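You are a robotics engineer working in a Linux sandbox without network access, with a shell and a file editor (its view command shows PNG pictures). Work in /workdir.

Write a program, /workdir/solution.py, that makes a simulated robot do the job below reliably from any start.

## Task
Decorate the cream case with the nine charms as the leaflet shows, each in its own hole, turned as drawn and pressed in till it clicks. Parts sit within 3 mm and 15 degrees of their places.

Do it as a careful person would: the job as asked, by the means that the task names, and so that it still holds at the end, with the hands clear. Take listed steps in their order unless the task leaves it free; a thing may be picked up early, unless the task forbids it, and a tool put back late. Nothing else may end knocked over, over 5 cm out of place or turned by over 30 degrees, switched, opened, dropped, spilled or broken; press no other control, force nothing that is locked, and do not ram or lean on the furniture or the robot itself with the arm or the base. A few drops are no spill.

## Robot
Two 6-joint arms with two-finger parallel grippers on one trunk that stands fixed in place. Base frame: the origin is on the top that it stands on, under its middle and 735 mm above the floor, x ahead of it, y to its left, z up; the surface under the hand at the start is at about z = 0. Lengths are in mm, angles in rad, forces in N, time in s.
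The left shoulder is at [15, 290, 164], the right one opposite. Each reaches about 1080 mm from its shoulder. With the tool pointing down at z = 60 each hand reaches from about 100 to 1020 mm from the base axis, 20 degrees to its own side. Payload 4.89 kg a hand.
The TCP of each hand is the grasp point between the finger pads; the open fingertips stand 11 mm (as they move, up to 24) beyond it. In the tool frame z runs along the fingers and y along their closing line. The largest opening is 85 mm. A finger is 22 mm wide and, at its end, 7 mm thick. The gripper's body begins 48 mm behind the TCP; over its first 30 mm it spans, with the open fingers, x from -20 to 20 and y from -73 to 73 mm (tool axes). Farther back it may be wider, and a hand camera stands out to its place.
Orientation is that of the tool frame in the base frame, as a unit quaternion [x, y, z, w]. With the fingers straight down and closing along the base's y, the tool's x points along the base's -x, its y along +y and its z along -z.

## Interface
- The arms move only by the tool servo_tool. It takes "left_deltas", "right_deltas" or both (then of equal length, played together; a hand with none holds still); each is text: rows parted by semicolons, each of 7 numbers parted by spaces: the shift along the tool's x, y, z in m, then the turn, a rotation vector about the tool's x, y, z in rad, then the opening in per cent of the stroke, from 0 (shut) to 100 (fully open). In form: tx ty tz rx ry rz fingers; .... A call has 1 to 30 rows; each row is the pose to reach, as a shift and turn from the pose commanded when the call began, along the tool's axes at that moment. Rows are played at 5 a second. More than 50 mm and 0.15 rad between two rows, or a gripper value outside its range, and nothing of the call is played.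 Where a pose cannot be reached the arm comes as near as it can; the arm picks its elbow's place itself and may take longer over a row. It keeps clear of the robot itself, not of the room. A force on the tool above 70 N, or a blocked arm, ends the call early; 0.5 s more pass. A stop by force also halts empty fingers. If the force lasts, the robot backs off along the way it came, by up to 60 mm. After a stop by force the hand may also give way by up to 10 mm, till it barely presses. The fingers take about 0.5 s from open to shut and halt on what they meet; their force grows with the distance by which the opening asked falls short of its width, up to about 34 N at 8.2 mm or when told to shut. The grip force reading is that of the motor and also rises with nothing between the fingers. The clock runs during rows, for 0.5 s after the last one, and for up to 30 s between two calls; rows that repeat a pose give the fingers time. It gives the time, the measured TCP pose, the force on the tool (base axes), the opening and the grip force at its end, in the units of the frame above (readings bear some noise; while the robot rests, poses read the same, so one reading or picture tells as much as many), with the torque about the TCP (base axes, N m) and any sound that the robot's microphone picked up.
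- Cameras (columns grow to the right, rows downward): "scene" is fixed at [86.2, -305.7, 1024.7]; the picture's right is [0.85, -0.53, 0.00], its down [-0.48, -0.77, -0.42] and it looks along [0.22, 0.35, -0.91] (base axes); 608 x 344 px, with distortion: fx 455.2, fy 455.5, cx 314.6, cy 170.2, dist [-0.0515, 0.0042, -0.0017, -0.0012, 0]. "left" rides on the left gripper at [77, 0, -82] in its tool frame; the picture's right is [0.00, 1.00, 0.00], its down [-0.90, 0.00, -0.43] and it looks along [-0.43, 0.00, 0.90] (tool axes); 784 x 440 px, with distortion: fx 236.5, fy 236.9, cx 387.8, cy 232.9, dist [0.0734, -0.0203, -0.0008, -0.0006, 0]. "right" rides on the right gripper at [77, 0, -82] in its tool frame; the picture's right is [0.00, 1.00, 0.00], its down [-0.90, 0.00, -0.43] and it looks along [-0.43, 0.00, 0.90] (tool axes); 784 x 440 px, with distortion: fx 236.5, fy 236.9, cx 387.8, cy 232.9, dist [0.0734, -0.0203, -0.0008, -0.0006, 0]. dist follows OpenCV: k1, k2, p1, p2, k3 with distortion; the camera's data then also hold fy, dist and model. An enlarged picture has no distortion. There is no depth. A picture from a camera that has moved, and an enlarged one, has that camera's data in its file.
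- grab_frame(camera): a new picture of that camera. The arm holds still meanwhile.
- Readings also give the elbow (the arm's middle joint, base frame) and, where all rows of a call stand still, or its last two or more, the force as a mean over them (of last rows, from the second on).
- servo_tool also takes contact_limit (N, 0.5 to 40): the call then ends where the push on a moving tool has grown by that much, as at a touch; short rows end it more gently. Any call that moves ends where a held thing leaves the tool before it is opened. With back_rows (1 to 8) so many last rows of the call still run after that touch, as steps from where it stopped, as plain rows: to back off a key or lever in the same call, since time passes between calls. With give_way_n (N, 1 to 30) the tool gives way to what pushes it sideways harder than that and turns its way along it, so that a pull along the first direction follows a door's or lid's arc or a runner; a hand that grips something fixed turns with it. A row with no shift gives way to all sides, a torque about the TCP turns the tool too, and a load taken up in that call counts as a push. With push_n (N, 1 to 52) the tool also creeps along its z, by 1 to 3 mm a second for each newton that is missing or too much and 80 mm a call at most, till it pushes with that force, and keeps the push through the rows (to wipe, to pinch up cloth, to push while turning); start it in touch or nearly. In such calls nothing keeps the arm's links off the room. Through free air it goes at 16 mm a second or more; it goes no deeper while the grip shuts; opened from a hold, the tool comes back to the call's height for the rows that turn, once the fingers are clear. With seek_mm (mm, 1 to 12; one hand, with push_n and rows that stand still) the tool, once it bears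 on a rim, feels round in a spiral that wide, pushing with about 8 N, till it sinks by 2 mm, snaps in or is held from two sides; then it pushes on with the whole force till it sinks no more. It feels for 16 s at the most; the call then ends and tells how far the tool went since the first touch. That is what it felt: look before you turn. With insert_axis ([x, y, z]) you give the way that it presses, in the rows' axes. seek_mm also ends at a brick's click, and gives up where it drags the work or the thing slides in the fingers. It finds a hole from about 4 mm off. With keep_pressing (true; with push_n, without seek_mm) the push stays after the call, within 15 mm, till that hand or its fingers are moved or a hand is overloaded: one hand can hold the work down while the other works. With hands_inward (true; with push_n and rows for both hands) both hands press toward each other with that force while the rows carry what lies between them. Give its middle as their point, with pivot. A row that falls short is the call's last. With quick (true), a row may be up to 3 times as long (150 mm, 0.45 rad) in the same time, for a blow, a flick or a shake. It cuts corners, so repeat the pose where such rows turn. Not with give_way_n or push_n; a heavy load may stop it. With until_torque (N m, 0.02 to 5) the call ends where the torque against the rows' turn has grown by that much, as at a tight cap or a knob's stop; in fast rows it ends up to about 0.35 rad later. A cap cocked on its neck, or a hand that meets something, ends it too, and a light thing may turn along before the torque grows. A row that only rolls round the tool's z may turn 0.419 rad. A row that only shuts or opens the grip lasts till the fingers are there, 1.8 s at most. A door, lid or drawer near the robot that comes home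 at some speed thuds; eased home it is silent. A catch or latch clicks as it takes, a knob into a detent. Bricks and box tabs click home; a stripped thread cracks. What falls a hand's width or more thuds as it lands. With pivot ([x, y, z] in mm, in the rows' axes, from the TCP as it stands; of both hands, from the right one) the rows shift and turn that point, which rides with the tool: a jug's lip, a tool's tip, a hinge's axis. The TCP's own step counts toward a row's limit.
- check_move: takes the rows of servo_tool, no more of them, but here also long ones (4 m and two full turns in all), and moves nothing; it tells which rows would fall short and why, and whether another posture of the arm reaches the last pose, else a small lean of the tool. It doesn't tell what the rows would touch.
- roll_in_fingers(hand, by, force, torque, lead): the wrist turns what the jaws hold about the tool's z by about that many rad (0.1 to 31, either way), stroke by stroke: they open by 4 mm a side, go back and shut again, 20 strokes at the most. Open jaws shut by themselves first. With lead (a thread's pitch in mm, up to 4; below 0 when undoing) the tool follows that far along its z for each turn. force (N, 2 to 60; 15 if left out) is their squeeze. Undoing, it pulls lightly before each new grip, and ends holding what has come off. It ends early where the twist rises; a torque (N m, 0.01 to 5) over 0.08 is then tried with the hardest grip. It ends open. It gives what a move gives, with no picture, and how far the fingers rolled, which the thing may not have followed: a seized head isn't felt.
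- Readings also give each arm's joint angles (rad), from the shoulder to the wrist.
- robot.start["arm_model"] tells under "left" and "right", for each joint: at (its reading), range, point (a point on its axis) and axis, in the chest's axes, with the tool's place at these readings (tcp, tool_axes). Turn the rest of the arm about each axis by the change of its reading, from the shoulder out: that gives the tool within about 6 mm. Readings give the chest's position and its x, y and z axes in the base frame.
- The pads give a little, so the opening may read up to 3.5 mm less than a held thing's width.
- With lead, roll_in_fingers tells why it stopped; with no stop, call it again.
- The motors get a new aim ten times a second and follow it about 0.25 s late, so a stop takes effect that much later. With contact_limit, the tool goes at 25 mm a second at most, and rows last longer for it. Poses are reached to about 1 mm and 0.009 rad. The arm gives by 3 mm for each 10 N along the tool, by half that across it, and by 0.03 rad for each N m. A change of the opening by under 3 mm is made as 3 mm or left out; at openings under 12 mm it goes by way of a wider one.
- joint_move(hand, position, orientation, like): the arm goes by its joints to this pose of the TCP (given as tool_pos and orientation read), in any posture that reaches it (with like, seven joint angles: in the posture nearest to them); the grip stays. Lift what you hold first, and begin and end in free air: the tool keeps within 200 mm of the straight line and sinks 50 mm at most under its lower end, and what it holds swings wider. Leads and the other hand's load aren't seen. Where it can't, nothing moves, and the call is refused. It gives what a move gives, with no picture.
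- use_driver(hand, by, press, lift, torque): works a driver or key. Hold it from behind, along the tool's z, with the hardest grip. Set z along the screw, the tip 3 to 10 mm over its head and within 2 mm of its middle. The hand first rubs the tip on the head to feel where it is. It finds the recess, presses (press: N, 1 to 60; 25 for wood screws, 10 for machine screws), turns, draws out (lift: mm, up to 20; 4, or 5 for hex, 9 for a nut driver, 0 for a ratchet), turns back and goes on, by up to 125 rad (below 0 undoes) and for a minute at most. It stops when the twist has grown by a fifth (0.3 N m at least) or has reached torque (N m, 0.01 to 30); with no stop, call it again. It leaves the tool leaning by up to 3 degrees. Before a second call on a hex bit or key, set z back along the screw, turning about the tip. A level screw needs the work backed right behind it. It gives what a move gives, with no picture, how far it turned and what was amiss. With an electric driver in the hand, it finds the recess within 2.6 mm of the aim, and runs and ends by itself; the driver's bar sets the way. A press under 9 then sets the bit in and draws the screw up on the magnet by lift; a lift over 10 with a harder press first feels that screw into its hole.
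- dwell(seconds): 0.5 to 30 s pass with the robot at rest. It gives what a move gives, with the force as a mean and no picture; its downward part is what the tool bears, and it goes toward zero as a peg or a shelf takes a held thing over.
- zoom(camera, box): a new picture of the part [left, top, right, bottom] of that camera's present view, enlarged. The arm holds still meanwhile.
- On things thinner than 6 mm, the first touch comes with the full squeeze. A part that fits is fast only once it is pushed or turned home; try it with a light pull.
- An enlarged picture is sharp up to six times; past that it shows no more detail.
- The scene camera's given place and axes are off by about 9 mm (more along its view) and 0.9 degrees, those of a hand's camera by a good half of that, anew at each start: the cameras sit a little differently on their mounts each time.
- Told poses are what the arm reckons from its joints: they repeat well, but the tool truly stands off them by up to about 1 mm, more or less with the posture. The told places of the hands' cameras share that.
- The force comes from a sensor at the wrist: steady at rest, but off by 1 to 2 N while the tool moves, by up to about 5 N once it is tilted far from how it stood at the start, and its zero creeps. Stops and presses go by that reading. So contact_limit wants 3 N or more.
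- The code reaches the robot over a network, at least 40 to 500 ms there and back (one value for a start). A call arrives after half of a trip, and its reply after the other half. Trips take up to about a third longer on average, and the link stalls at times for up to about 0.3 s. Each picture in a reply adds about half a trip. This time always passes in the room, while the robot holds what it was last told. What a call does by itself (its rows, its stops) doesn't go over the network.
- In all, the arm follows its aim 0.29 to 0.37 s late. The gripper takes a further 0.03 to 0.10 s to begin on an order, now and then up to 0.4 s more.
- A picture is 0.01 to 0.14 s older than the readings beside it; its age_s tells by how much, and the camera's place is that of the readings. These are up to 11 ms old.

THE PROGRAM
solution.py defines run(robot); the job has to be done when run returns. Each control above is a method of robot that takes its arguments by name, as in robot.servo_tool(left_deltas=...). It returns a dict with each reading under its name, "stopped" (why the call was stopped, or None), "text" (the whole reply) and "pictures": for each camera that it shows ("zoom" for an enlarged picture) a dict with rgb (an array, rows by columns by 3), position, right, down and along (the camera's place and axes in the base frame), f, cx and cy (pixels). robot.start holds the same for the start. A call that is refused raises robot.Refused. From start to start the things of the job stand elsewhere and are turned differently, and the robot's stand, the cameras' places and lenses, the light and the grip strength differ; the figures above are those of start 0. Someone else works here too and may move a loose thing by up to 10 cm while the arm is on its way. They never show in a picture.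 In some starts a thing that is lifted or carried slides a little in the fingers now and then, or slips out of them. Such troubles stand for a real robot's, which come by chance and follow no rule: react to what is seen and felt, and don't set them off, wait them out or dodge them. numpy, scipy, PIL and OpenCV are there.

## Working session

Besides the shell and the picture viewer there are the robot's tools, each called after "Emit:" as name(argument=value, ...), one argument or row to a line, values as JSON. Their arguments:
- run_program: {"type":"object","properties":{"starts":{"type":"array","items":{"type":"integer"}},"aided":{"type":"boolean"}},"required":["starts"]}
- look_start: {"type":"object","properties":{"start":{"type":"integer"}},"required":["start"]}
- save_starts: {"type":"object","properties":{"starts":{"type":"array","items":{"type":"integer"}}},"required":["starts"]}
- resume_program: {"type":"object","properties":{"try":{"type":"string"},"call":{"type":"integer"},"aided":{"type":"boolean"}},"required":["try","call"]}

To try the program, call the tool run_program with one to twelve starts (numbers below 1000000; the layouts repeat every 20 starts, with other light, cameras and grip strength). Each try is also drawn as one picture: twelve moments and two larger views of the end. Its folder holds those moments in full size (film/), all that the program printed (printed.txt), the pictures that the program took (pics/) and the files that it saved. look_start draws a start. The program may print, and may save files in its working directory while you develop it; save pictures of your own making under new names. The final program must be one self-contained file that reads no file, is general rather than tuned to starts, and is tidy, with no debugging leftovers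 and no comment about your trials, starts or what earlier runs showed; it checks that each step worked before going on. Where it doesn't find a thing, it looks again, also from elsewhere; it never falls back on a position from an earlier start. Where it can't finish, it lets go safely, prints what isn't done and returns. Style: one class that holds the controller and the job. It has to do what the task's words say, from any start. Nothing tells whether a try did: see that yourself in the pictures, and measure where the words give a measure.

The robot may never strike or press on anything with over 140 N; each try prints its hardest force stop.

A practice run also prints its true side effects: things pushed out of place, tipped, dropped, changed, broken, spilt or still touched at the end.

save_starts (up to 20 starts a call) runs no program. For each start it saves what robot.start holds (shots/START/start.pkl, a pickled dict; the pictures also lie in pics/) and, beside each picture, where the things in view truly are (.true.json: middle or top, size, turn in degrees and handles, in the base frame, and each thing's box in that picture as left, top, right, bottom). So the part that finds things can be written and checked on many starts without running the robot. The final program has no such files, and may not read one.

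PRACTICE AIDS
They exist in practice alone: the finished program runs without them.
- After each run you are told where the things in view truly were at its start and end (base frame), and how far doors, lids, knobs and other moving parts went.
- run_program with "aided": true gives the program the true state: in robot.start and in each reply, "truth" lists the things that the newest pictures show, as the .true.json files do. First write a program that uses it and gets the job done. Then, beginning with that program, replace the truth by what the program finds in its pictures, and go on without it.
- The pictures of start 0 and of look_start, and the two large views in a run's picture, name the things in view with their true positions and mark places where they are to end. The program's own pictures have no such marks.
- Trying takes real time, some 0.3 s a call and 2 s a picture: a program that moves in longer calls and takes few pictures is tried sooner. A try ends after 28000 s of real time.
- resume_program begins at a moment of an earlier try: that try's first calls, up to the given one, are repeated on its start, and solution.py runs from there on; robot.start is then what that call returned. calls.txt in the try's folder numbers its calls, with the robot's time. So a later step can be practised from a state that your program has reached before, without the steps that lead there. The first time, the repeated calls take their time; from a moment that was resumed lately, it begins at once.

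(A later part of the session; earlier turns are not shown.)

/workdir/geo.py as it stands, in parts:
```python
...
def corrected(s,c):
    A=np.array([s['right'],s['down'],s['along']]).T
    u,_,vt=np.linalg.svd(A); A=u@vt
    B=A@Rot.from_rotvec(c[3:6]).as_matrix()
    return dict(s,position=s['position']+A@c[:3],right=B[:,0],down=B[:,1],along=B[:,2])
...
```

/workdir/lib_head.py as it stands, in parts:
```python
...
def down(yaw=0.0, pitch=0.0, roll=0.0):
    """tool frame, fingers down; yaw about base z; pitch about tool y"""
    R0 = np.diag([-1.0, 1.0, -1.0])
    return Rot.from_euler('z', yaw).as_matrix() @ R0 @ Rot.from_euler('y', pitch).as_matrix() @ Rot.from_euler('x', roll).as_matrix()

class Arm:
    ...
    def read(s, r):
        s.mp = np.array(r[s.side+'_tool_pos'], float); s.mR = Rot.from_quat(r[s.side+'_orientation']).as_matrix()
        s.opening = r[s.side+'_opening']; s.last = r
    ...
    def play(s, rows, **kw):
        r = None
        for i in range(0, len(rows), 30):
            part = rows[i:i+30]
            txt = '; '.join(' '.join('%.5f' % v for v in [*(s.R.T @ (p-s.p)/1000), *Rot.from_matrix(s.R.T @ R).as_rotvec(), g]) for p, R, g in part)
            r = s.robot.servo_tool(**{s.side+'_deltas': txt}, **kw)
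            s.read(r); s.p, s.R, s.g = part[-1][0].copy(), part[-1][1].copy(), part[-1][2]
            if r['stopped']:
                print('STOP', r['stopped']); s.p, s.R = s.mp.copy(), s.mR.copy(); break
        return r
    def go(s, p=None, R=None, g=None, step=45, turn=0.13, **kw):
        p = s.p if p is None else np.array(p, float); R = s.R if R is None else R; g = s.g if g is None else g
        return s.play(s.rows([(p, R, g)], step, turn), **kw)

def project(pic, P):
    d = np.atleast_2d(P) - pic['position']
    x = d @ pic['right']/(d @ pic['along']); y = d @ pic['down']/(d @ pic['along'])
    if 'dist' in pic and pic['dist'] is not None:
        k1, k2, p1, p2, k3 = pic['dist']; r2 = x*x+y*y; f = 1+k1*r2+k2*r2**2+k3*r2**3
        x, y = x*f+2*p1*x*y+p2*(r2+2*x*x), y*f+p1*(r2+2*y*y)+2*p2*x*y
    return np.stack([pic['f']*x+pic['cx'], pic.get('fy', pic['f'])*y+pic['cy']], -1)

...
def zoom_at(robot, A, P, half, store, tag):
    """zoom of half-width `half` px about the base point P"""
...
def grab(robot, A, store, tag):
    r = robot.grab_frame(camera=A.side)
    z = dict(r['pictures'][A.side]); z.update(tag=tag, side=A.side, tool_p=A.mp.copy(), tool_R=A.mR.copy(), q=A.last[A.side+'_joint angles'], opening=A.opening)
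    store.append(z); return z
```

View /workdir/v/a.png

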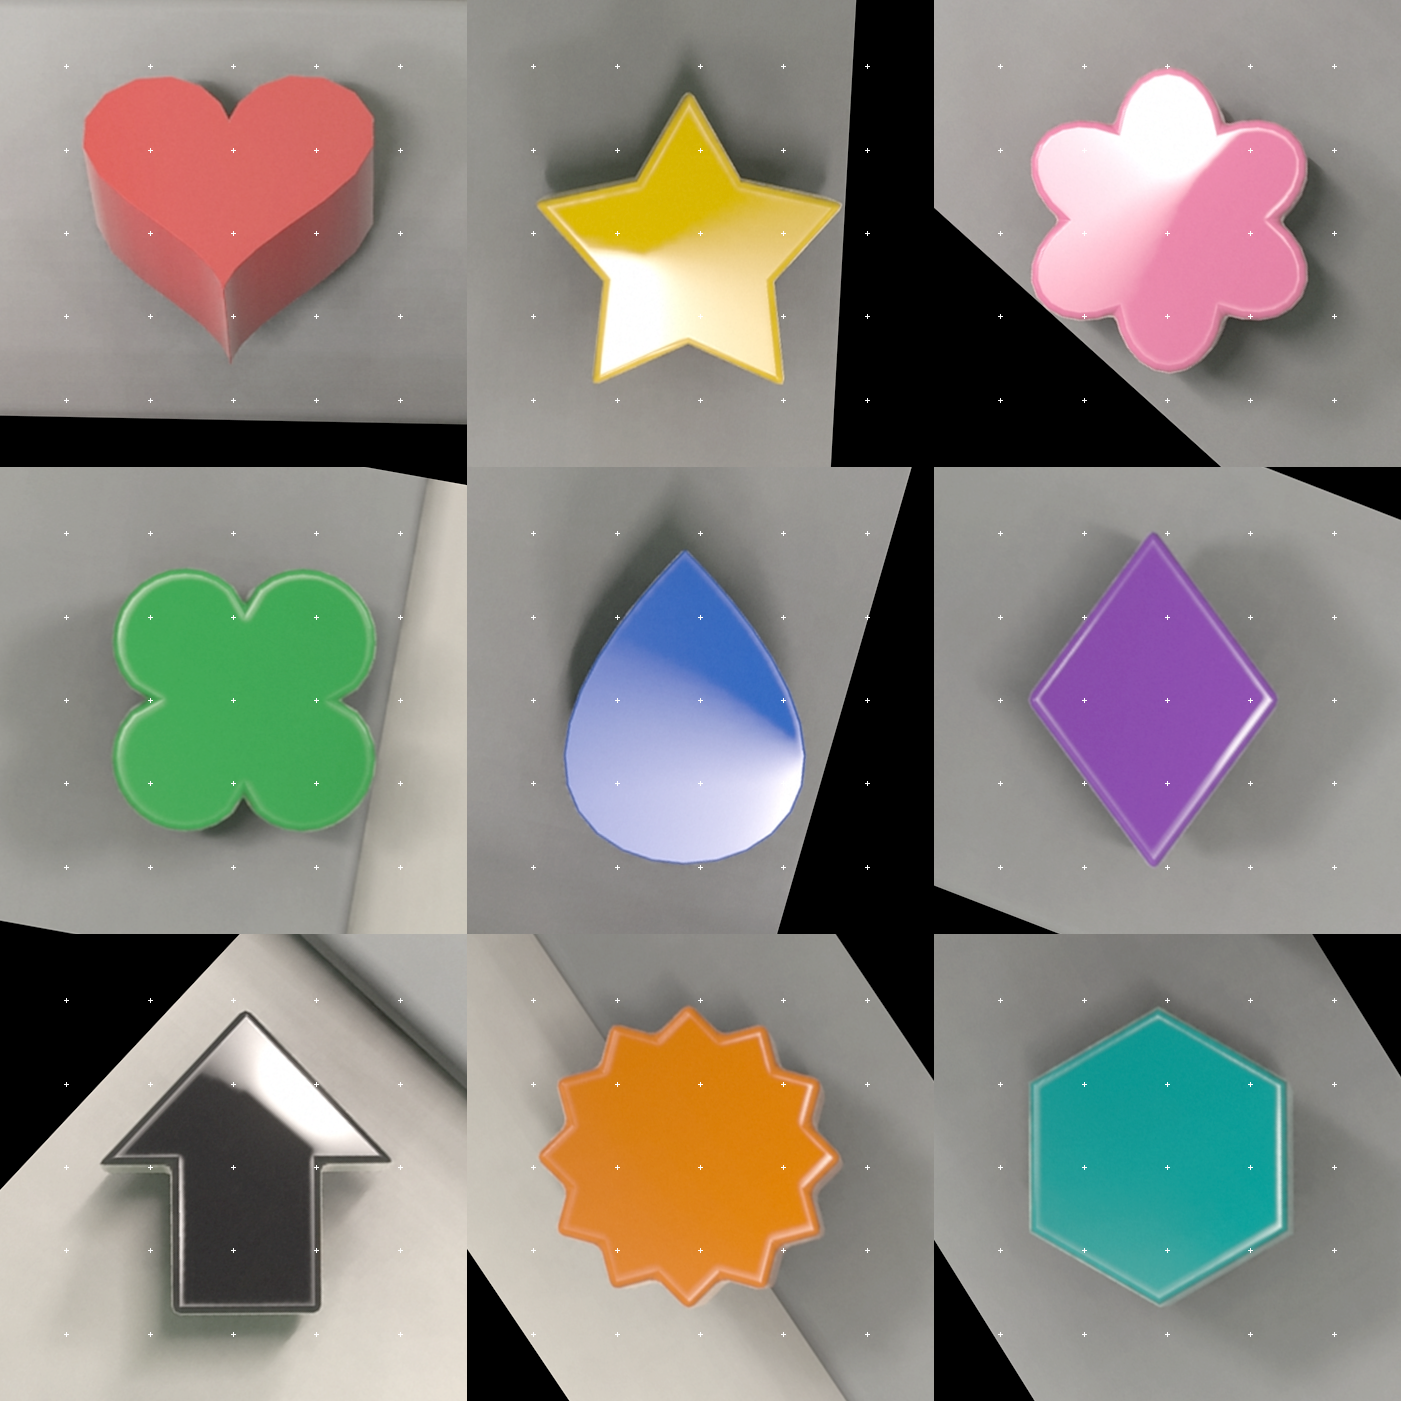

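```bash
cd /workdir; python3 - <<'EOF'
s=open('lib_head.py').read()
s=s.replace("""            if r['stopped']:
                print('STOP', r['stopped']); s.p, s.R = s.mp.copy(), s.mR.copy(); break
""","""            if r['stopped']:
                print('STOP', r['stopped']); s.p, s.R = s.mp.copy(), s.mR.copy(); break
            if not kw and (np.linalg.norm(s.p-s.mp) > 6 or Rot.from_matrix(s.R.T @ s.mR).magnitude() > 0.04):
                print(r['text']); raise RuntimeError('short')
""")
s+='''
def brief(A, tag):
    r = A.last; sd = A.side
    extra = [l for l in r['text'].split('\\n') if not l.startswith(('left_', 'right_', 'chest', 'time_s', 'left joints', 'right joints'))]
    print(tag, 't', r['time_s'], 'pos', r[sd+'_tool_pos'], 'cmd', A.p.round(1).tolist(), 'F', r[sd+'_wrist_force'], 'open', r[sd+'_opening'], 'grip', r[sd+'_grip_force'], extra)
'''
open('lib_head.py','w').write(s)
EOF
cat lib_head.py > solution.py; cat >> solution.py <<'EOF'

def run(robot):
    L = Arm(robot, 'left'); Rr = Arm(robot, 'right'); S = []
    T = {t['name']: t for t in robot.start['truth']}
    L.go([L.p[0], L.p[1], 340]); L.go([330, 60, 340]); Rr.go([350, -420, 250])
    # side views of the left gripper
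    L.go([330, 60, 170], down(), g=30)
    Rv = down(np.pi/2, -1.12)
    Rr.go([330, -230, 260], Rv)
    zoom_at(robot, Rr, L.mp+[0, 0, 50], 200, S, 'grip')
    L.go(R=down(-np.pi/2))
    zoom_at(robot, Rr, L.mp+[0, 0, 50], 200, S, 'grip')
    zoom_at(robot, Rr, L.mp+[0, 0, 10], 90, S, 'grip')
    L.go(R=down(np.pi/2))
    zoom_at(robot, Rr, L.mp+[0, 0, 50], 200, S, 'grip')
    L.go(R=down(0))
    Rr.go([330, -420, 250], down())
    for g in (0, 21, 35):
        L.go([345, 163, 50], g=g); L.go(g=g); brief(L, 'above')
        L.go([345, 163, 36], step=1, contact_limit=4); brief(L, 'touch')
        L.go([345, 163, 50])
    for name, hole, cl in (('teal hexagon charm', (-60, 0), 0), ('orange sun charm', (-43, -22), 15), ('purple diamond charm', (-24, 0), 35.5)):
        t = T[name]; P = np.array(t['centre'], float)
        yaw = np.radians(t['yaw']+cl-90); k = np.round(-yaw/np.pi); yaw += k*np.pi
        L.go([L.p[0], L.p[1], 90], g=35); L.go([P[0], P[1], 90], down(yaw)); L.go([P[0], P[1], 55])
        L.go([P[0], P[1], 18+23.5-5]); zoom_at(robot, L, P, 66, S, 'pre')
        L.go(g=0); brief(L, 'grip '+name)
        L.go([P[0], P[1], 90]); brief(L, 'lift')
        y2 = yaw + np.radians(-90-t['yaw'])
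        H = np.array([340+hole[0], 5+hole[1]])
        L.go([H[0], H[1], 90], down(y2)); L.go([H[0], H[1], 32+12+18.5+3]); brief(L, 'hover')
        zoom_at(robot, L, L.mp-[0, 0, 22], 66, S, 'hover')
        L.go([H[0], H[1], 55], step=1, contact_limit=3); brief(L, 'touch')
        for i in range(9):
            L.play([(L.p-[0, 0, 1], L.R, 0)]*3, quick=False); brief(L, 'push')
            if 'click' in L.last['text'] or abs(L.last['left_wrist_force'][2]) > 35: break
        zoom_at(robot, L, L.mp-[0, 0, 22], 66, S, 'in')
        L.go(g=27); L.go(L.p+[0, 0, 40]); brief(L, 'up')
        zoom_at(robot, L, np.r_[H, 36], 66, S, 'after')
        print([x for x in robot.grab_frame(camera='left')['truth'] if x['name'] == name])
    pickle.dump((S, robot.start['truth']), open('shots.pkl', 'wb'))
EOF
```

```text
(no output)
```

Emit:
run_program(
  starts=[1],
  aided=true,
)

```text
start 1: the program crashed; ended at 78 s after 47 calls; force stops 0; side effects: none; picture: runs/004_start1/film.png
truly, at the start (base frame, mm): red heart charm middle [458.0, -139.0, 12.0], turned -89.0 degrees; yellow star charm middle [219.0, -81.0, 12.0], turned -177.0 degrees; pink flower charm middle [218.0, -202.0, 12.0], turned -48.0 degrees; green clover charm middle [355.0, 255.0, 12.0], turned 100.0 degrees; blue raindrop charm middle [394.0, -229.0, 12.0], turned -164.0 degrees; purple diamond charm middle [222.0, 228.0, 12.0], turned -69.0 degrees; black arrow charm middle [276.0, -269.0, 6.0], turned 43.0 degrees; orange sun charm middle [206.0, 151.0, 12.0], turned -34.0 degrees; teal hexagon charm middle [233.0, 99.0, 12.0], turned -32.0 degrees; charm case leaflet middle [637.0, -70.0, 133.0], turned -89.0 degrees; charm stand middle [345.0, -153.0, 12.0], turned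 -90.0 degrees; cream charm case middle [340.0, 5.0, 25.0], turned -90.0 degrees; steel case form middle [340.0, 5.0, 17.0], turned -90.0 degrees; charm case board middle [340.0, 5.0, 3.0], turned -90.0 degrees; charm stand middle [345.0, 163.0, 12.0], turned -90.0 degrees
truly, at the end (base frame, mm): red heart charm middle [458.0, -139.0, 12.0], turned -89.0 degrees; yellow star charm middle [219.0, -81.0, 12.0], turned -177.0 degrees; pink flower charm middle [218.0, -202.0, 12.0], turned -48.0 degrees; green clover charm middle [355.0, 255.0, 12.0], turned 100.0 degrees; blue raindrop charm middle [394.0, -229.0, 12.0], turned -164.0 degrees; black arrow charm middle [276.0, -269.0, 6.0], turned 43.0 degrees; orange sun charm middle [206.0, 151.0, 12.0], turned -34.0 degrees; teal hexagon charm middle [280.0, 5.0, 34.0], turned -90.0 degrees; cream charm case middle [340.0, 5.0, 25.0], turned -90.0 degrees; steel case form middle [340.0, 5.0, 17.0], turned -90.0 degrees; charm case board middle [340.0, 5.0, 3.0], turned -90.0 degrees; charm stand middle [345.0, 162.0, 12.0], turned -90.0 degrees; charm stand middle [345.0, -153.0, 12.0], turned -90.0 degrees; charm case leaflet middle [637.0, -70.0, 133.0], turned -89.0 degrees
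 now lies on the row's line, as far along as the tool got"]
push t 63.8 pos [280.2, 5.6, 59.5] cmd [280.1, 5.7, 58.6] F [-0.2, 0.1, 3.1] open 15.6 grip 32.4 []
push t 65.2 pos [280.3, 5.4, 59.5] cmd [280.1, 5.7, 57.6] F [-0.7, 0.6, 5.7] open 15.6 grip 32.9 []
push t 66.7 pos [280.5, 5.2, 59.4] cmd [280.1, 5.7, 56.6] F [-0.7, 1.0, 8.2] open 15.6 grip 32.7 []
push t 68.1 pos [280.6, 5.2, 59.4] cmd [280.1, 5.7, 55.6] F [-0.6, -0.4, 10.5] open 15.6 grip 33.1 []
push t 69.6 pos [280.7, 5.0, 59.2] cmd [280.1, 5.7, 54.6] F [-0.7, 0.3, 13.0] open 15.6 grip 32.5 []
push t 71.0 pos [280.2, 5.2, 58.2] cmd [280.1, 5.7, 53.6] F [-1.9, 1.3, 13.7] open 15.6 grip 32.9 ['heard: snap']
push t 72.5 pos [280.3, 5.1, 58.2] cmd [280.1, 5.7, 52.6] F [-3.1, 3.3, 16.8] open 15.6 grip 33.1 []
push t 74.0 pos [280.3, 5.2, 58.2] cmd [280.1, 5.7, 51.6] F [-2.4, 1.6, 18.7] open 15.6 grip 33.2 []
push t 75.4 pos [280.4, 5.1, 58.2] cmd [280.1, 5.7, 50.6] F [-2.9, 1.9, 21.3] open 15.6 grip 32.5 []
time_s: 77.4
left_tool_pos: [280.4, 5.0, 58.2]
left_orientation: [-0.002, 1.0, 0.001, -0.001]
left_wrist_force: [-0.2, 0.1, 0.4]
left_mean force: [-0.07, 0.01, 0.57]
left_ft_torque: [-0.02, -0.03, 0.01]
left_opening: 23.7
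left_grip_force: 0.0
left_joint angles: [0.794, 0.185, 0.0, 2.187, 2.368, 1.571, 0.798]
left_elbow: [110.0, 359.1, 582.1]
right_tool_pos: [330.6, -420.2, 250.1]
right_orientation: [-0.004, 1.0, -0.001, 0.001]
right_wrist_force: [0.2, 0.3, 0.0]
right_mean force: [0.1, 0.04, 0.11]
right_ft_torque: [-0.02, 0.05, -0.03]
right_opening: 85.1
right_grip_force: 0.0
right_joint angles: [-0.518, -0.651, 0.0, 2.248, 1.6, 1.571, -0.524]
right_elbow: [-160.0, -285.7, 502.1]
left joints allow a turn about the tool's z of: [3.84, -2.269]
chest position: [-0.1, -0.0, 164.0]
chest axes: [[1.0, 0.0, 0.0], [0.0, 1.0, 0.0], [0.0, 0.0, 1.0]]
Traceback (most recent call last):
  File "solution.py", line 108, in run
    L.go(g=27); L.go(L.p+[0, 0, 40]); brief(L, 'up')
    ~~~~^^^^^^
  File "solution.py", line 39, in go
    return s.play(s.rows([(p, R, g)], step, turn), **kw)
           ~~~~~~^^^^^^^^^^^^^^^^^^^^^^^^^^^^^^^^^^^^^^^
  File "solution.py", line 35, in play
    print(r['text']); raise RuntimeError('short')
                      ^^^^^^^^^^^^^^^^^^^^^^^^^^^
RuntimeError: short
```

```bash
cd /workdir; cat runs/004_start1/printed.txt | cut -c1-400;  python3 -c "
import pickle,cv2,numpy as np
S,T=pickle.load(open('runs/004_start1/shots.pkl','rb'))
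ims=[s['rgb'][:438,:,::-1] for s in S if s['tag']=='grip']
cv2.imwrite('v/a.png',np.vstack([np.hstack(ims[r*2:r*2+2]) for r in range(2)]))
ims=[s['rgb'][:436,192:592,::-1] for s in S if s['tag']!='grip']
cv2.imwrite('v/b.png',np.vstack([np.hstack(ims[r*4:r*4+4]) for r in range(3)]))
"
```

```text
above t 30.6 pos [344.7, 163.1, 50.6] cmd [345.0, 163.0, 50.0] F [0.2, -0.2, 0.3] open 0.0 grip 24.1 []
STOP stopped in row 11 (left hand): the force on the tool changed by as much as was asked; the commanded pose now lies on the row's line, as far along as the tool got
touch t 33.5 pos [344.7, 163.0, 41.7] cmd [344.7, 163.0, 41.7] F [-0.1, -0.2, 0.6] open 0.0 grip 23.7 ["stopped in row 11 (left hand): the force on the tool changed by as much as was asked; the commanded pose now lies on the row's line, as far along as the tool got"]
above t 36.9 pos [344.7, 163.2, 50.0] cmd [345.0, 163.0, 50.0] F [0.1, -0.2, 0.1] open 17.9 grip 0.0 []
STOP stopped in row 10 (left hand): the force on the tool changed by as much as was asked; the commanded pose now lies on the row's line, as far along as the tool got
touch t 39.7 pos [345.1, 162.9, 41.9] cmd [345.1, 162.9, 41.9] F [0.7, 0.0, 0.9] open 17.9 grip 0.0 ["stopped in row 10 (left hand): the force on the tool changed by as much as was asked; the commanded pose now lies on the row's line, as far along as the tool got"]
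above t 43.1 pos [344.9, 163.0, 50.0] cmd [345.0, 163.0, 50.0] F [0.2, 0.3, -0.1] open 29.9 grip 0.0 []
STOP stopped in row 12 (left hand): the force on the tool changed by as much as was asked; the commanded pose now lies on the row's line, as far along as the tool got
touch t 46.2 pos [345.2, 162.6, 41.3] cmd [345.2, 162.6, 41.3] F [0.0, 0.1, 1.3] open 29.9 grip 0.6 ["stopped in row 12 (left hand): the force on the tool changed by as much as was asked; the commanded pose now lies on the row's line, as far along as the tool got"]
grip teal hexagon charm t 54.7 pos [232.9, 99.8, 36.7] cmd [233.0, 99.0, 36.5] F [0.1, -0.4, 0.5] open 15.6 grip 33.5 []
lift t 55.9 pos [232.8, 99.5, 90.3] cmd [233.0, 99.0, 90.0] F [0.4, -0.1, -0.1] open 15.6 grip 32.5 []
hover t 59.5 pos [279.8, 5.4, 65.1] cmd [280.0, 5.0, 65.5] F [0.3, 0.1, 0.3] open 15.6 grip 32.5 []
STOP stopped in row 9 (left hand): the force on the tool changed by as much as was asked; the commanded pose now lies on the row's line, as far along as the tool got
touch t 62.3 pos [280.1, 5.7, 59.6] cmd [280.1, 5.7, 59.6] F [0.3, 0.0, 0.4] open 15.6 grip 32.9 ["stopped in row 9 (left hand): the force on the tool changed by as much as was asked; the commanded pose now lies on the row's line, as far along as the tool got"]
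push t 63.8 pos [280.2, 5.6, 59.5] cmd [280.1, 5.7, 58.6] F [-0.2, 0.1, 3.1] open 15.6 grip 32.4 []
push t 65.2 pos [280.3, 5.4, 59.5] cmd [280.1, 5.7, 57.6] F [-0.7, 0.6, 5.7] open 15.6 grip 32.9 []
push t 66.7 pos [280.5, 5.2, 59.4] cmd [280.1, 5.7, 56.6] F [-0.7, 1.0, 8.2] open 15.6 grip 32.7 []
push t 68.1 pos [280.6, 5.2, 59.4] cmd [280.1, 5.7, 55.6] F [-0.6, -0.4, 10.5] open 15.6 grip 33.1 []
push t 69.6 pos [280.7, 5.0, 59.2] cmd [280.1, 5.7, 54.6] F [-0.7, 0.3, 13.0] open 15.6 grip 32.5 []
push t 71.0 pos [280.2, 5.2, 58.2] cmd [280.1, 5.7, 53.6] F [-1.9, 1.3, 13.7] open 15.6 grip 32.9 ['heard: snap']
push t 72.5 pos [280.3, 5.1, 58.2] cmd [280.1, 5.7, 52.6] F [-3.1, 3.3, 16.8] open 15.6 grip 33.1 []
push t 74.0 pos [280.3, 5.2, 58.2] cmd [280.1, 5.7, 51.6] F [-2.4, 1.6, 18.7] open 15.6 grip 33.2 []
push t 75.4 pos [280.4, 5.1, 58.2] cmd [280.1, 5.7, 50.6] F [-2.9, 1.9, 21.3] open 15.6 grip 32.5 []
time_s: 77.4
left_tool_pos: [280.4, 5.0, 58.2]
left_orientation: [-0.002, 1.0, 0.001, -0.001]
left_wrist_force: [-0.2, 0.1, 0.4]
left_mean force: [-0.07, 0.01, 0.57]
left_ft_torque: [-0.02, -0.03, 0.01]
left_opening: 23.7
left_grip_force: 0.0
left_joint angles: [0.794, 0.185, 0.0, 2.187, 2.368, 1.571, 0.798]
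left_elbow: [110.0, 359.1, 582.1]
right_tool_pos: [330.6, -420.2, 250.1]
right_orientation: [-0.004, 1.0, -0.001, 0.001]
right_wrist_force: [0.2, 0.3, 0.0]
right_mean force: [0.1, 0.04, 0.11]
right_ft_torque: [-0.02, 0.05, -0.03]
right_opening: 85.1
right_grip_force: 0.0
right_joint angles: [-0.518, -0.651, 0.0, 2.248, 1.6, 1.571, -0.524]
right_elbow: [-160.0, -285.7, 502.1]
left joints allow a turn about the tool's z of: [3.84, -2.269]
chest position: [-0.1, -0.0, 164.0]
chest axes: [[1.0, 0.0, 0.0], [0.0, 1.0, 0.0], [0.0, 0.0, 1.0]]
Traceback (most recent call last):
  File "solution.py", line 108, in run
    L.go(g=27); L.go(L.p+[0, 0, 40]); brief(L, 'up')
    ~~~~^^^^^^
  File "solution.py", line 39, in go
    return s.play(s.rows([(p, R, g)], step, turn), **kw)
           ~~~~~~^^^^^^^^^^^^^^^^^^^^^^^^^^^^^^^^^^^^^^^
  File "solution.py", line 35, in play
    print(r['text']); raise RuntimeError('short')
                      ^^^^^^^^^^^^^^^^^^^^^^^^^^^
RuntimeError: shortTraceback (most recent call last):
  File "<string>", line 3, in <module>
    S,T=pickle.load(open('runs/004_start1/shots.pkl','rb'))
                    ~~~~^^^^^^^^^^^^^^^^^^^^^^^^^^^^^^^^^^
FileNotFoundError: [Errno 2] No such file or directory: 'runs/004_start1/shots.pkl'
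```

```bash
cd /workdir; ls runs/004_start1/pics/*zoom.png;  python3 -c "
import glob,cv2,numpy as np
z=sorted(glob.glob('runs/004_start1/pics/*zoom.png'))
ims=[cv2.imread(f)[:436] for f in z]
ims=[(255*(i/255.)**0.7).astype(np.uint8) for i in ims]
cv2.imwrite('v/a.png',np.vstack([np.hstack(ims[0:2]),np.hstack(ims[2:4]),np.hstack([i[:,131:653] for i in ims[4:7]]+[np.zeros((436,2,3),np.uint8)])]))
"
```

```text
runs/004_start1/pics/007_zoom.png
runs/004_start1/pics/010_zoom.png
runs/004_start1/pics/011_zoom.png
runs/004_start1/pics/014_zoom.png
runs/004_start1/pics/038_zoom.png
runs/004_start1/pics/044_zoom.png
runs/004_start1/pics/058_zoom.png
```

View /workdir/v/a.png

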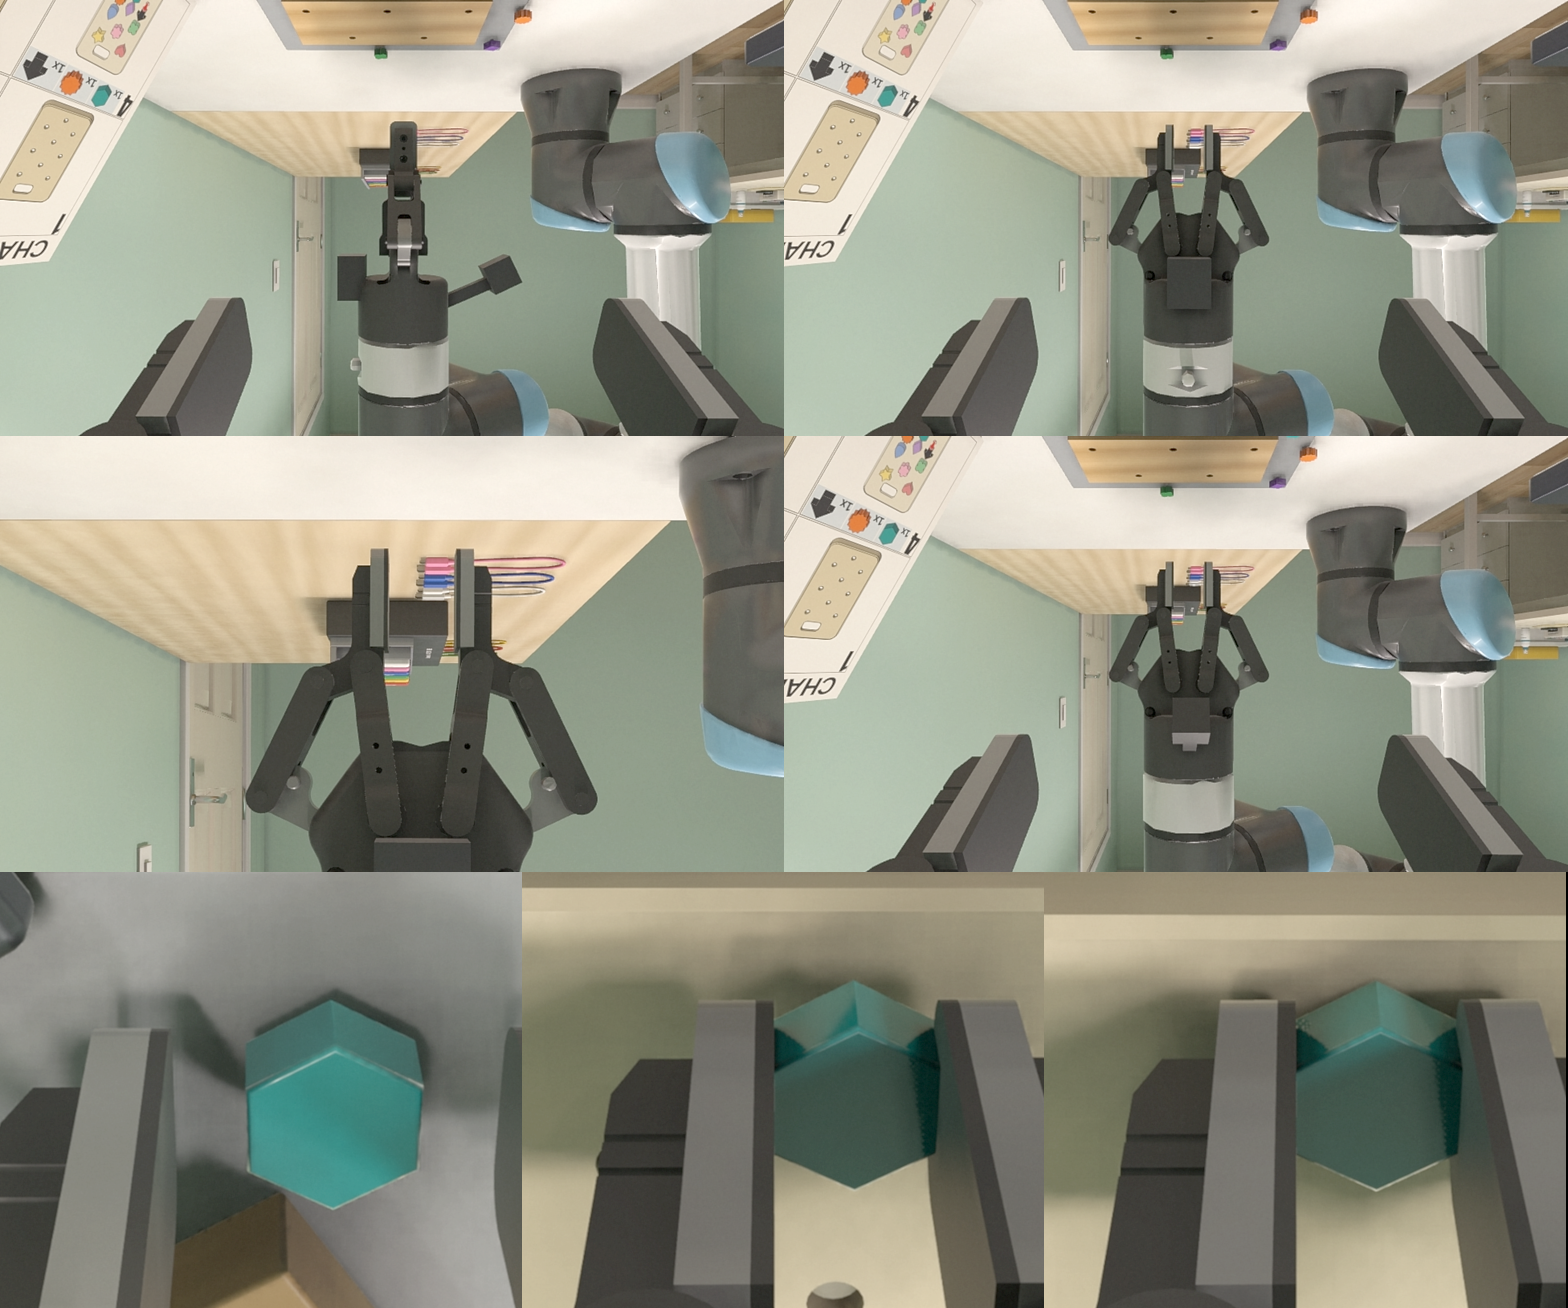

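```bash
cd /workdir; cat > t4.py <<'EOF'
from geo import *
import json,glob
z=sorted(glob.glob('runs/004_start1/pics/*zoom.png'))
c=pickle.load(open('cal_003_start1_right.pkl','rb'))
ims=[]
for f in (z[0],z[1]):
    s=json.load(open(f[:-4]+'.json')); s={k:np.array(v) if isinstance(v,list) else v for k,v in s.items()}; s['rgb']=cv2.imread(f)
    s=corrected(s,c); res=0.3
    U,V=np.meshgrid(np.arange(-110,110,res),np.arange(200,-35,-res))
    P=np.stack([330+U,60+0*U,170+V],-1).reshape(-1,3)
    uv=project(s,P).reshape(U.shape+(2,)).astype(np.float32)
    im=cv2.remap(s['rgb'],uv[...,0],uv[...,1],cv2.INTER_CUBIC); im=(255*(im/255.)**0.6).astype(np.uint8)
    for k in range(-100,101,20):
        cv2.putText(im,str(k),(int((k+110)/res)-10,12),0,0.4,(0,0,255))
        for m in range(-20,200,20):
            cv2.drawMarker(im,(int((k+110)/res),int((200-m)/res)),(0,0,255),cv2.MARKER_CROSS,5)
            if k==-100: cv2.putText(im,str(m),(0,int((200-m)/res)),0,0.4,(0,0,255))
    ims.append(im)
cv2.imwrite('v/a.png',np.hstack(ims))
EOF
python3 t4.py
```

```text
(no output)
```

View /workdir/v/a.png

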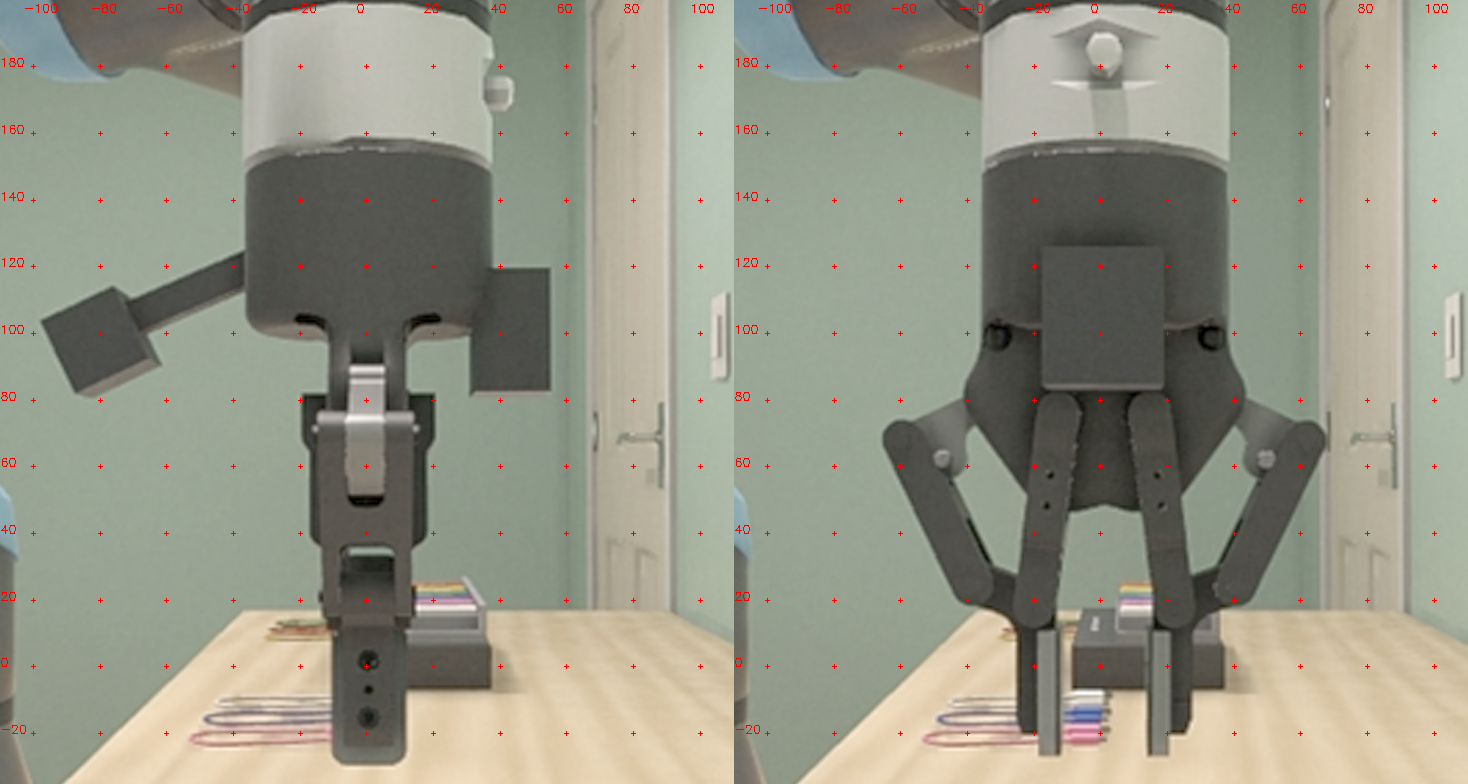

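```bash
cd /workdir; cat lib_head.py > solution.py; cat >> solution.py <<'EOF'

def run(robot):
    L = Arm(robot, 'left'); Rr = Arm(robot, 'right'); S = []
    T = {t['name']: t for t in robot.start['truth']}
    lf = np.array(T['charm case leaflet']['centre'])
    L.go([L.p[0], L.p[1], 340]); L.go([330, 60, 340]); Rr.go([350, -420, 250])
    for p, R in [([330, 160, 150], down(0, 0.4)), ([330, 0, 150], down(0, 0.4)), ([330, -150, 150], down(0, 0.4)), ([330, 0, 300], down(0, 0.4)),
                 ([lf[0]-180, lf[1]+60, 200], down(0, -0.5)), ([lf[0]-180, lf[1]-40, 300], down(0, -0.4)), ([330, 100, 200], down(0, 0)), ([330, 150, 150], down(-2.0, -0.6)), ([260, -60, 150], down(-2.9, -0.6)), ([260, 100, 250], down(-2.9, -0.6)), ([330, 100, 200], down(-1.5, -0.3))]:
        L.go(p, R)
        grab(robot, L, S, 'full')
    L.go([350, 420, 250], down())
    for p, R in [([330, -300, 250], down(-1.0, -0.4)), ([330, -300, 250], down(0, 0))]:
        Rr.go(p, R); grab(robot, Rr, S, 'full')
    for sd, A in (('left', L), ('right', Rr)):
        for tgt in ([90, 27, 30], [84, 98, 30], [60, 0, 30], [94, -38, 30]):
            d = A.R.T @ (np.array(tgt)-A.p)/1000
            rv = Rot.from_matrix(A.R.T @ down(-1.57 if sd == 'left' else 1.57)).as_rotvec()
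            for v in (rv, -rv, 0*rv):
                r = robot.check_move(**{sd+'_deltas': ' '.join('%.4f' % x for x in [*d, *v, 30])})
                print(sd, tgt, v.round(1), r['text'][:300])
    print(r.keys())
    pickle.dump((S, robot.start['truth']), open('shots.pkl', 'wb'))
EOF
```

```text
(no output)
```

Emit:
run_program(
  starts=[1],
  aided=true,
)

```text
start 1: the program ran to its end; ended at 48 s after 54 calls; force stops 0; side effects: none; picture: runs/005_start1/film.png
truly, at the start (base frame, mm): red heart charm middle [458.0, -139.0, 12.0], turned -89.0 degrees; yellow star charm middle [219.0, -81.0, 12.0], turned -177.0 degrees; pink flower charm middle [218.0, -202.0, 12.0], turned -48.0 degrees; green clover charm middle [355.0, 255.0, 12.0], turned 100.0 degrees; blue raindrop charm middle [394.0, -229.0, 12.0], turned -164.0 degrees; purple diamond charm middle [222.0, 228.0, 12.0], turned -69.0 degrees; black arrow charm middle [276.0, -269.0, 6.0], turned 43.0 degrees; orange sun charm middle [206.0, 151.0, 12.0], turned -34.0 degrees; teal hexagon charm middle [233.0, 99.0, 12.0], turned -32.0 degrees; charm case leaflet middle [637.0, -70.0, 133.0], turned -89.0 degrees; charm stand middle [345.0, -153.0, 12.0], turned -90.0 degrees; cream charm case middle [340.0, 5.0, 25.0], turned -90.0 degrees; steel case form middle [340.0, 5.0, 17.0], turned -90.0 degrees; charm case board middle [340.0, 5.0, 3.0], turned -90.0 degrees; charm stand middle [345.0, 163.0, 12.0], turned -90.0 degrees
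truly, at the end (base frame, mm): red heart charm middle [458.0, -139.0, 12.0], turned -89.0 degrees; yellow star charm middle [219.0, -81.0, 12.0], turned -177.0 degrees; pink flower charm middle [218.0, -202.0, 12.0], turned -48.0 degrees; green clover charm middle [355.0, 255.0, 12.0], turned 100.0 degrees; blue raindrop charm middle [394.0, -229.0, 12.0], turned -164.0 degrees; purple diamond charm middle [222.0, 228.0, 12.0], turned -69.0 degrees; black arrow charm middle [276.0, -269.0, 6.0], turned 43.0 degrees; orange sun charm middle [206.0, 151.0, 12.0], turned -34.0 degrees; teal hexagon charm middle [233.0, 99.0, 12.0], turned -32.0 degrees; charm stand middle [345.0, -153.0, 12.0], turned -90.0 degrees; charm stand middle [345.0, 163.0, 12.0], turned -90.0 degrees; cream charm case middle [340.0, 5.0, 25.0], turned -90.0 degrees; steel case form middle [340.0, 5.0, 17.0], turned -90.0 degrees; charm case board middle [340.0, 5.0, 3.0], turned -90.0 degrees; charm case leaflet middle [637.0, -70.0, 133.0], turned -89.0 degrees
.0 mm and 0.105 rad; no clear posture reaches the last pose from here)
left [94, -38, 30] [ 0.   0.  -1.6] left hand would fall short: row 1 (row 1: the arm would meet the robot's body; short by 35.0 mm and 0.105 rad; no clear posture reaches the last pose from here)
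left [94, -38, 30] [-0. -0.  0.] every row is in reach
right [90, 27, 30] [ 0.  -0.  -1.6] right hand would fall short: row 1 (row 1: the arm would meet the robot's body; short by 38.0 mm and 0.122 rad; no clear posture reaches the last pose from here)
right [90, 27, 30] [-0.   0.   1.6] right hand would fall short: row 1 (row 1: the arm would meet the robot's body; short by 38.0 mm and 0.122 rad; no clear posture reaches the last pose from here)
right [90, 27, 30] [ 0. -0. -0.] right hand would fall short: row 1 (row 1: the arm would meet the robot's body; short by 29.0 mm and 0.0 rad; no clear posture reaches the last pose from here; it does with the tool turned by [-0.262, 0.0, 0.0] rad about the base axes)
right [84, 98, 30] [ 0.  -0.  -1.6] every row is in reach
right [84, 98, 30] [-0.   0.   1.6] every row is in reach
right [84, 98, 30] [ 0. -0. -0.] every row is in reach
right [60, 0, 30] [ 0.  -0.  -1.6] right hand would fall short: row 1 (row 1: the arm would meet the robot's body; short by 60.0 mm and 0.209 rad; no clear posture reaches the last pose from here)
right [60, 0, 30] [-0.   0.   1.6] right hand would fall short: row 1 (row 1: the arm would meet the robot's body; short by 55.0 mm and 0.192 rad; no clear posture reaches the last pose from here)
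right [60, 0, 30] [ 0. -0. -0.] right hand would fall short: row 1 (row 1: the arm would meet the robot's body; short by 47.0 mm and 0.0 rad; no clear posture reaches the last pose from here; it does with the tool turned by [-0.524, 0.0, 0.0] rad about the base axes)
right [94, -38, 30] [ 0.  -0.  -1.6] right hand would fall short: row 1 (row 1: the arm would meet the robot's body; short by 7.0 mm and 0.035 rad; no clear posture reaches the last pose from here; it does with the tool turned by [0.0, 0.524, 0.0] rad about the base axes)
right [94, -38, 30] [-0.   0.   1.6] right hand would fall short: row 1 (row 1: the arm would meet the robot's body; short by 6.0 mm and 0.017 rad; no clear posture reaches the last pose from here; it does with the tool turned by [0.0, 0.524, 0.0] rad about the base axes)
right [94, -38, 30] [ 0. -0. -0.] every row is in reach
dict_keys(['stopped', 'text', 'every row is in reach', 'truth', 'pictures'])
```

```bash
cd /workdir; cut -c1-330 runs/005_start1/printed.txt | head -30;  python3 -c "
import pickle,cv2,numpy as np
S,T=pickle.load(open('runs/005_start1/shots.pkl','rb'))
ims=[s['rgb'][:,:,::-1] for s in S]
ims=[ims[i] for i in (3,4,7,8,9,11)]
cv2.imwrite('v/a.png',np.vstack([np.hstack(ims[r*2:r*2+2]) for r in range(3)]))
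"
```

```text
left [90, 27, 30] [-0.  -0.   1.6] left hand would fall short: row 1 (row 1: the arm would meet the robot's body; short by 21.0 mm and 0.07 rad; no clear posture reaches the last pose from here)
left [90, 27, 30] [ 0.   0.  -1.6] left hand would fall short: row 1 (row 1: the arm would meet the robot's body; short by 16.0 mm and 0.052 rad; no clear posture reaches the last pose from here)
left [90, 27, 30] [-0. -0.  0.] left hand would fall short: row 1 (row 1: the arm would meet the robot's body; short by 6.0 mm and 0.0 rad; no clear posture reaches the last pose from here; it does with the tool turned by [-0.262, 0.0, 0.0] rad about the base axes)
left [84, 98, 30] [-0.  -0.   1.6] every row is in reach
left [84, 98, 30] [ 0.   0.  -1.6] every row is in reach
left [84, 98, 30] [-0. -0.  0.] every row is in reach
left [60, 0, 30] [-0.  -0.   1.6] left hand would fall short: row 1 (row 1: the arm would meet the robot's body; short by 64.0 mm and 0.175 rad; no clear posture reaches the last pose from here)
left [60, 0, 30] [ 0.   0.  -1.6] left hand would fall short: row 1 (row 1: the arm would meet the robot's body; short by 55.0 mm and 0.14 rad; no clear posture reaches the last pose from here)
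left [60, 0, 30] [-0. -0.  0.] left hand would fall short: row 1 (row 1: the arm would meet the robot's body; short by 43.0 mm and 0.0 rad; no clear posture reaches the last pose from here; it does with the tool turned by [-0.524, 0.0, 0.0] rad about the base axes)
left [94, -38, 30] [-0.  -0.   1.6] left hand would fall short: row 1 (row 1: the arm would meet the robot's body; short by 37.0 mm and 0.105 rad; no clear posture reaches the last pose from here)
left [94, -38, 30] [ 0.   0.  -1.6] left hand would fall short: row 1 (row 1: the arm would meet the robot's body; short by 35.0 mm and 0.105 rad; no clear posture reaches the last pose from here)
left [94, -38, 30] [-0. -0.  0.] every row is in reach
right [90, 27, 30] [ 0.  -0.  -1.6] right hand would fall short: row 1 (row 1: the arm would meet the robot's body; short by 38.0 mm and 0.122 rad; no clear posture reaches the last pose from here)
right [90, 27, 30] [-0.   0.   1.6] right hand would fall short: row 1 (row 1: the arm would meet the robot's body; short by 38.0 mm and 0.122 rad; no clear posture reaches the last pose from here)
right [90, 27, 30] [ 0. -0. -0.] right hand would fall short: row 1 (row 1: the arm would meet the robot's body; short by 29.0 mm and 0.0 rad; no clear posture reaches the last pose from here; it does with the tool turned by [-0.262, 0.0, 0.0] rad about the base axes)
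right [84, 98, 30] [ 0.  -0.  -1.6] every row is in reach
right [84, 98, 30] [-0.   0.   1.6] every row is in reach
right [84, 98, 30] [ 0. -0. -0.] every row is in reach
right [60, 0, 30] [ 0.  -0.  -1.6] right hand would fall short: row 1 (row 1: the arm would meet the robot's body; short by 60.0 mm and 0.209 rad; no clear posture reaches the last pose from here)
right [60, 0, 30] [-0.   0.   1.6] right hand would fall short: row 1 (row 1: the arm would meet the robot's body; short by 55.0 mm and 0.192 rad; no clear posture reaches the last pose from here)
right [60, 0, 30] [ 0. -0. -0.] right hand would fall short: row 1 (row 1: the arm would meet the robot's body; short by 47.0 mm and 0.0 rad; no clear posture reaches the last pose from here; it does with the tool turned by [-0.524, 0.0, 0.0] rad about the base axes)
right [94, -38, 30] [ 0.  -0.  -1.6] right hand would fall short: row 1 (row 1: the arm would meet the robot's body; short by 7.0 mm and 0.035 rad; no clear posture reaches the last pose from here; it does with the tool turned by [0.0, 0.524, 0.0] rad about the base axes)
right [94, -38, 30] [-0.   0.   1.6] right hand would fall short: row 1 (row 1: the arm would meet the robot's body; short by 6.0 mm and 0.017 rad; no clear posture reaches the last pose from here; it does with the tool turned by [0.0, 0.524, 0.0] rad about the base axes)
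right [94, -38, 30] [ 0. -0. -0.] every row is in reach
dict_keys(['stopped', 'text', 'every row is in reach', 'truth', 'pictures'])
```

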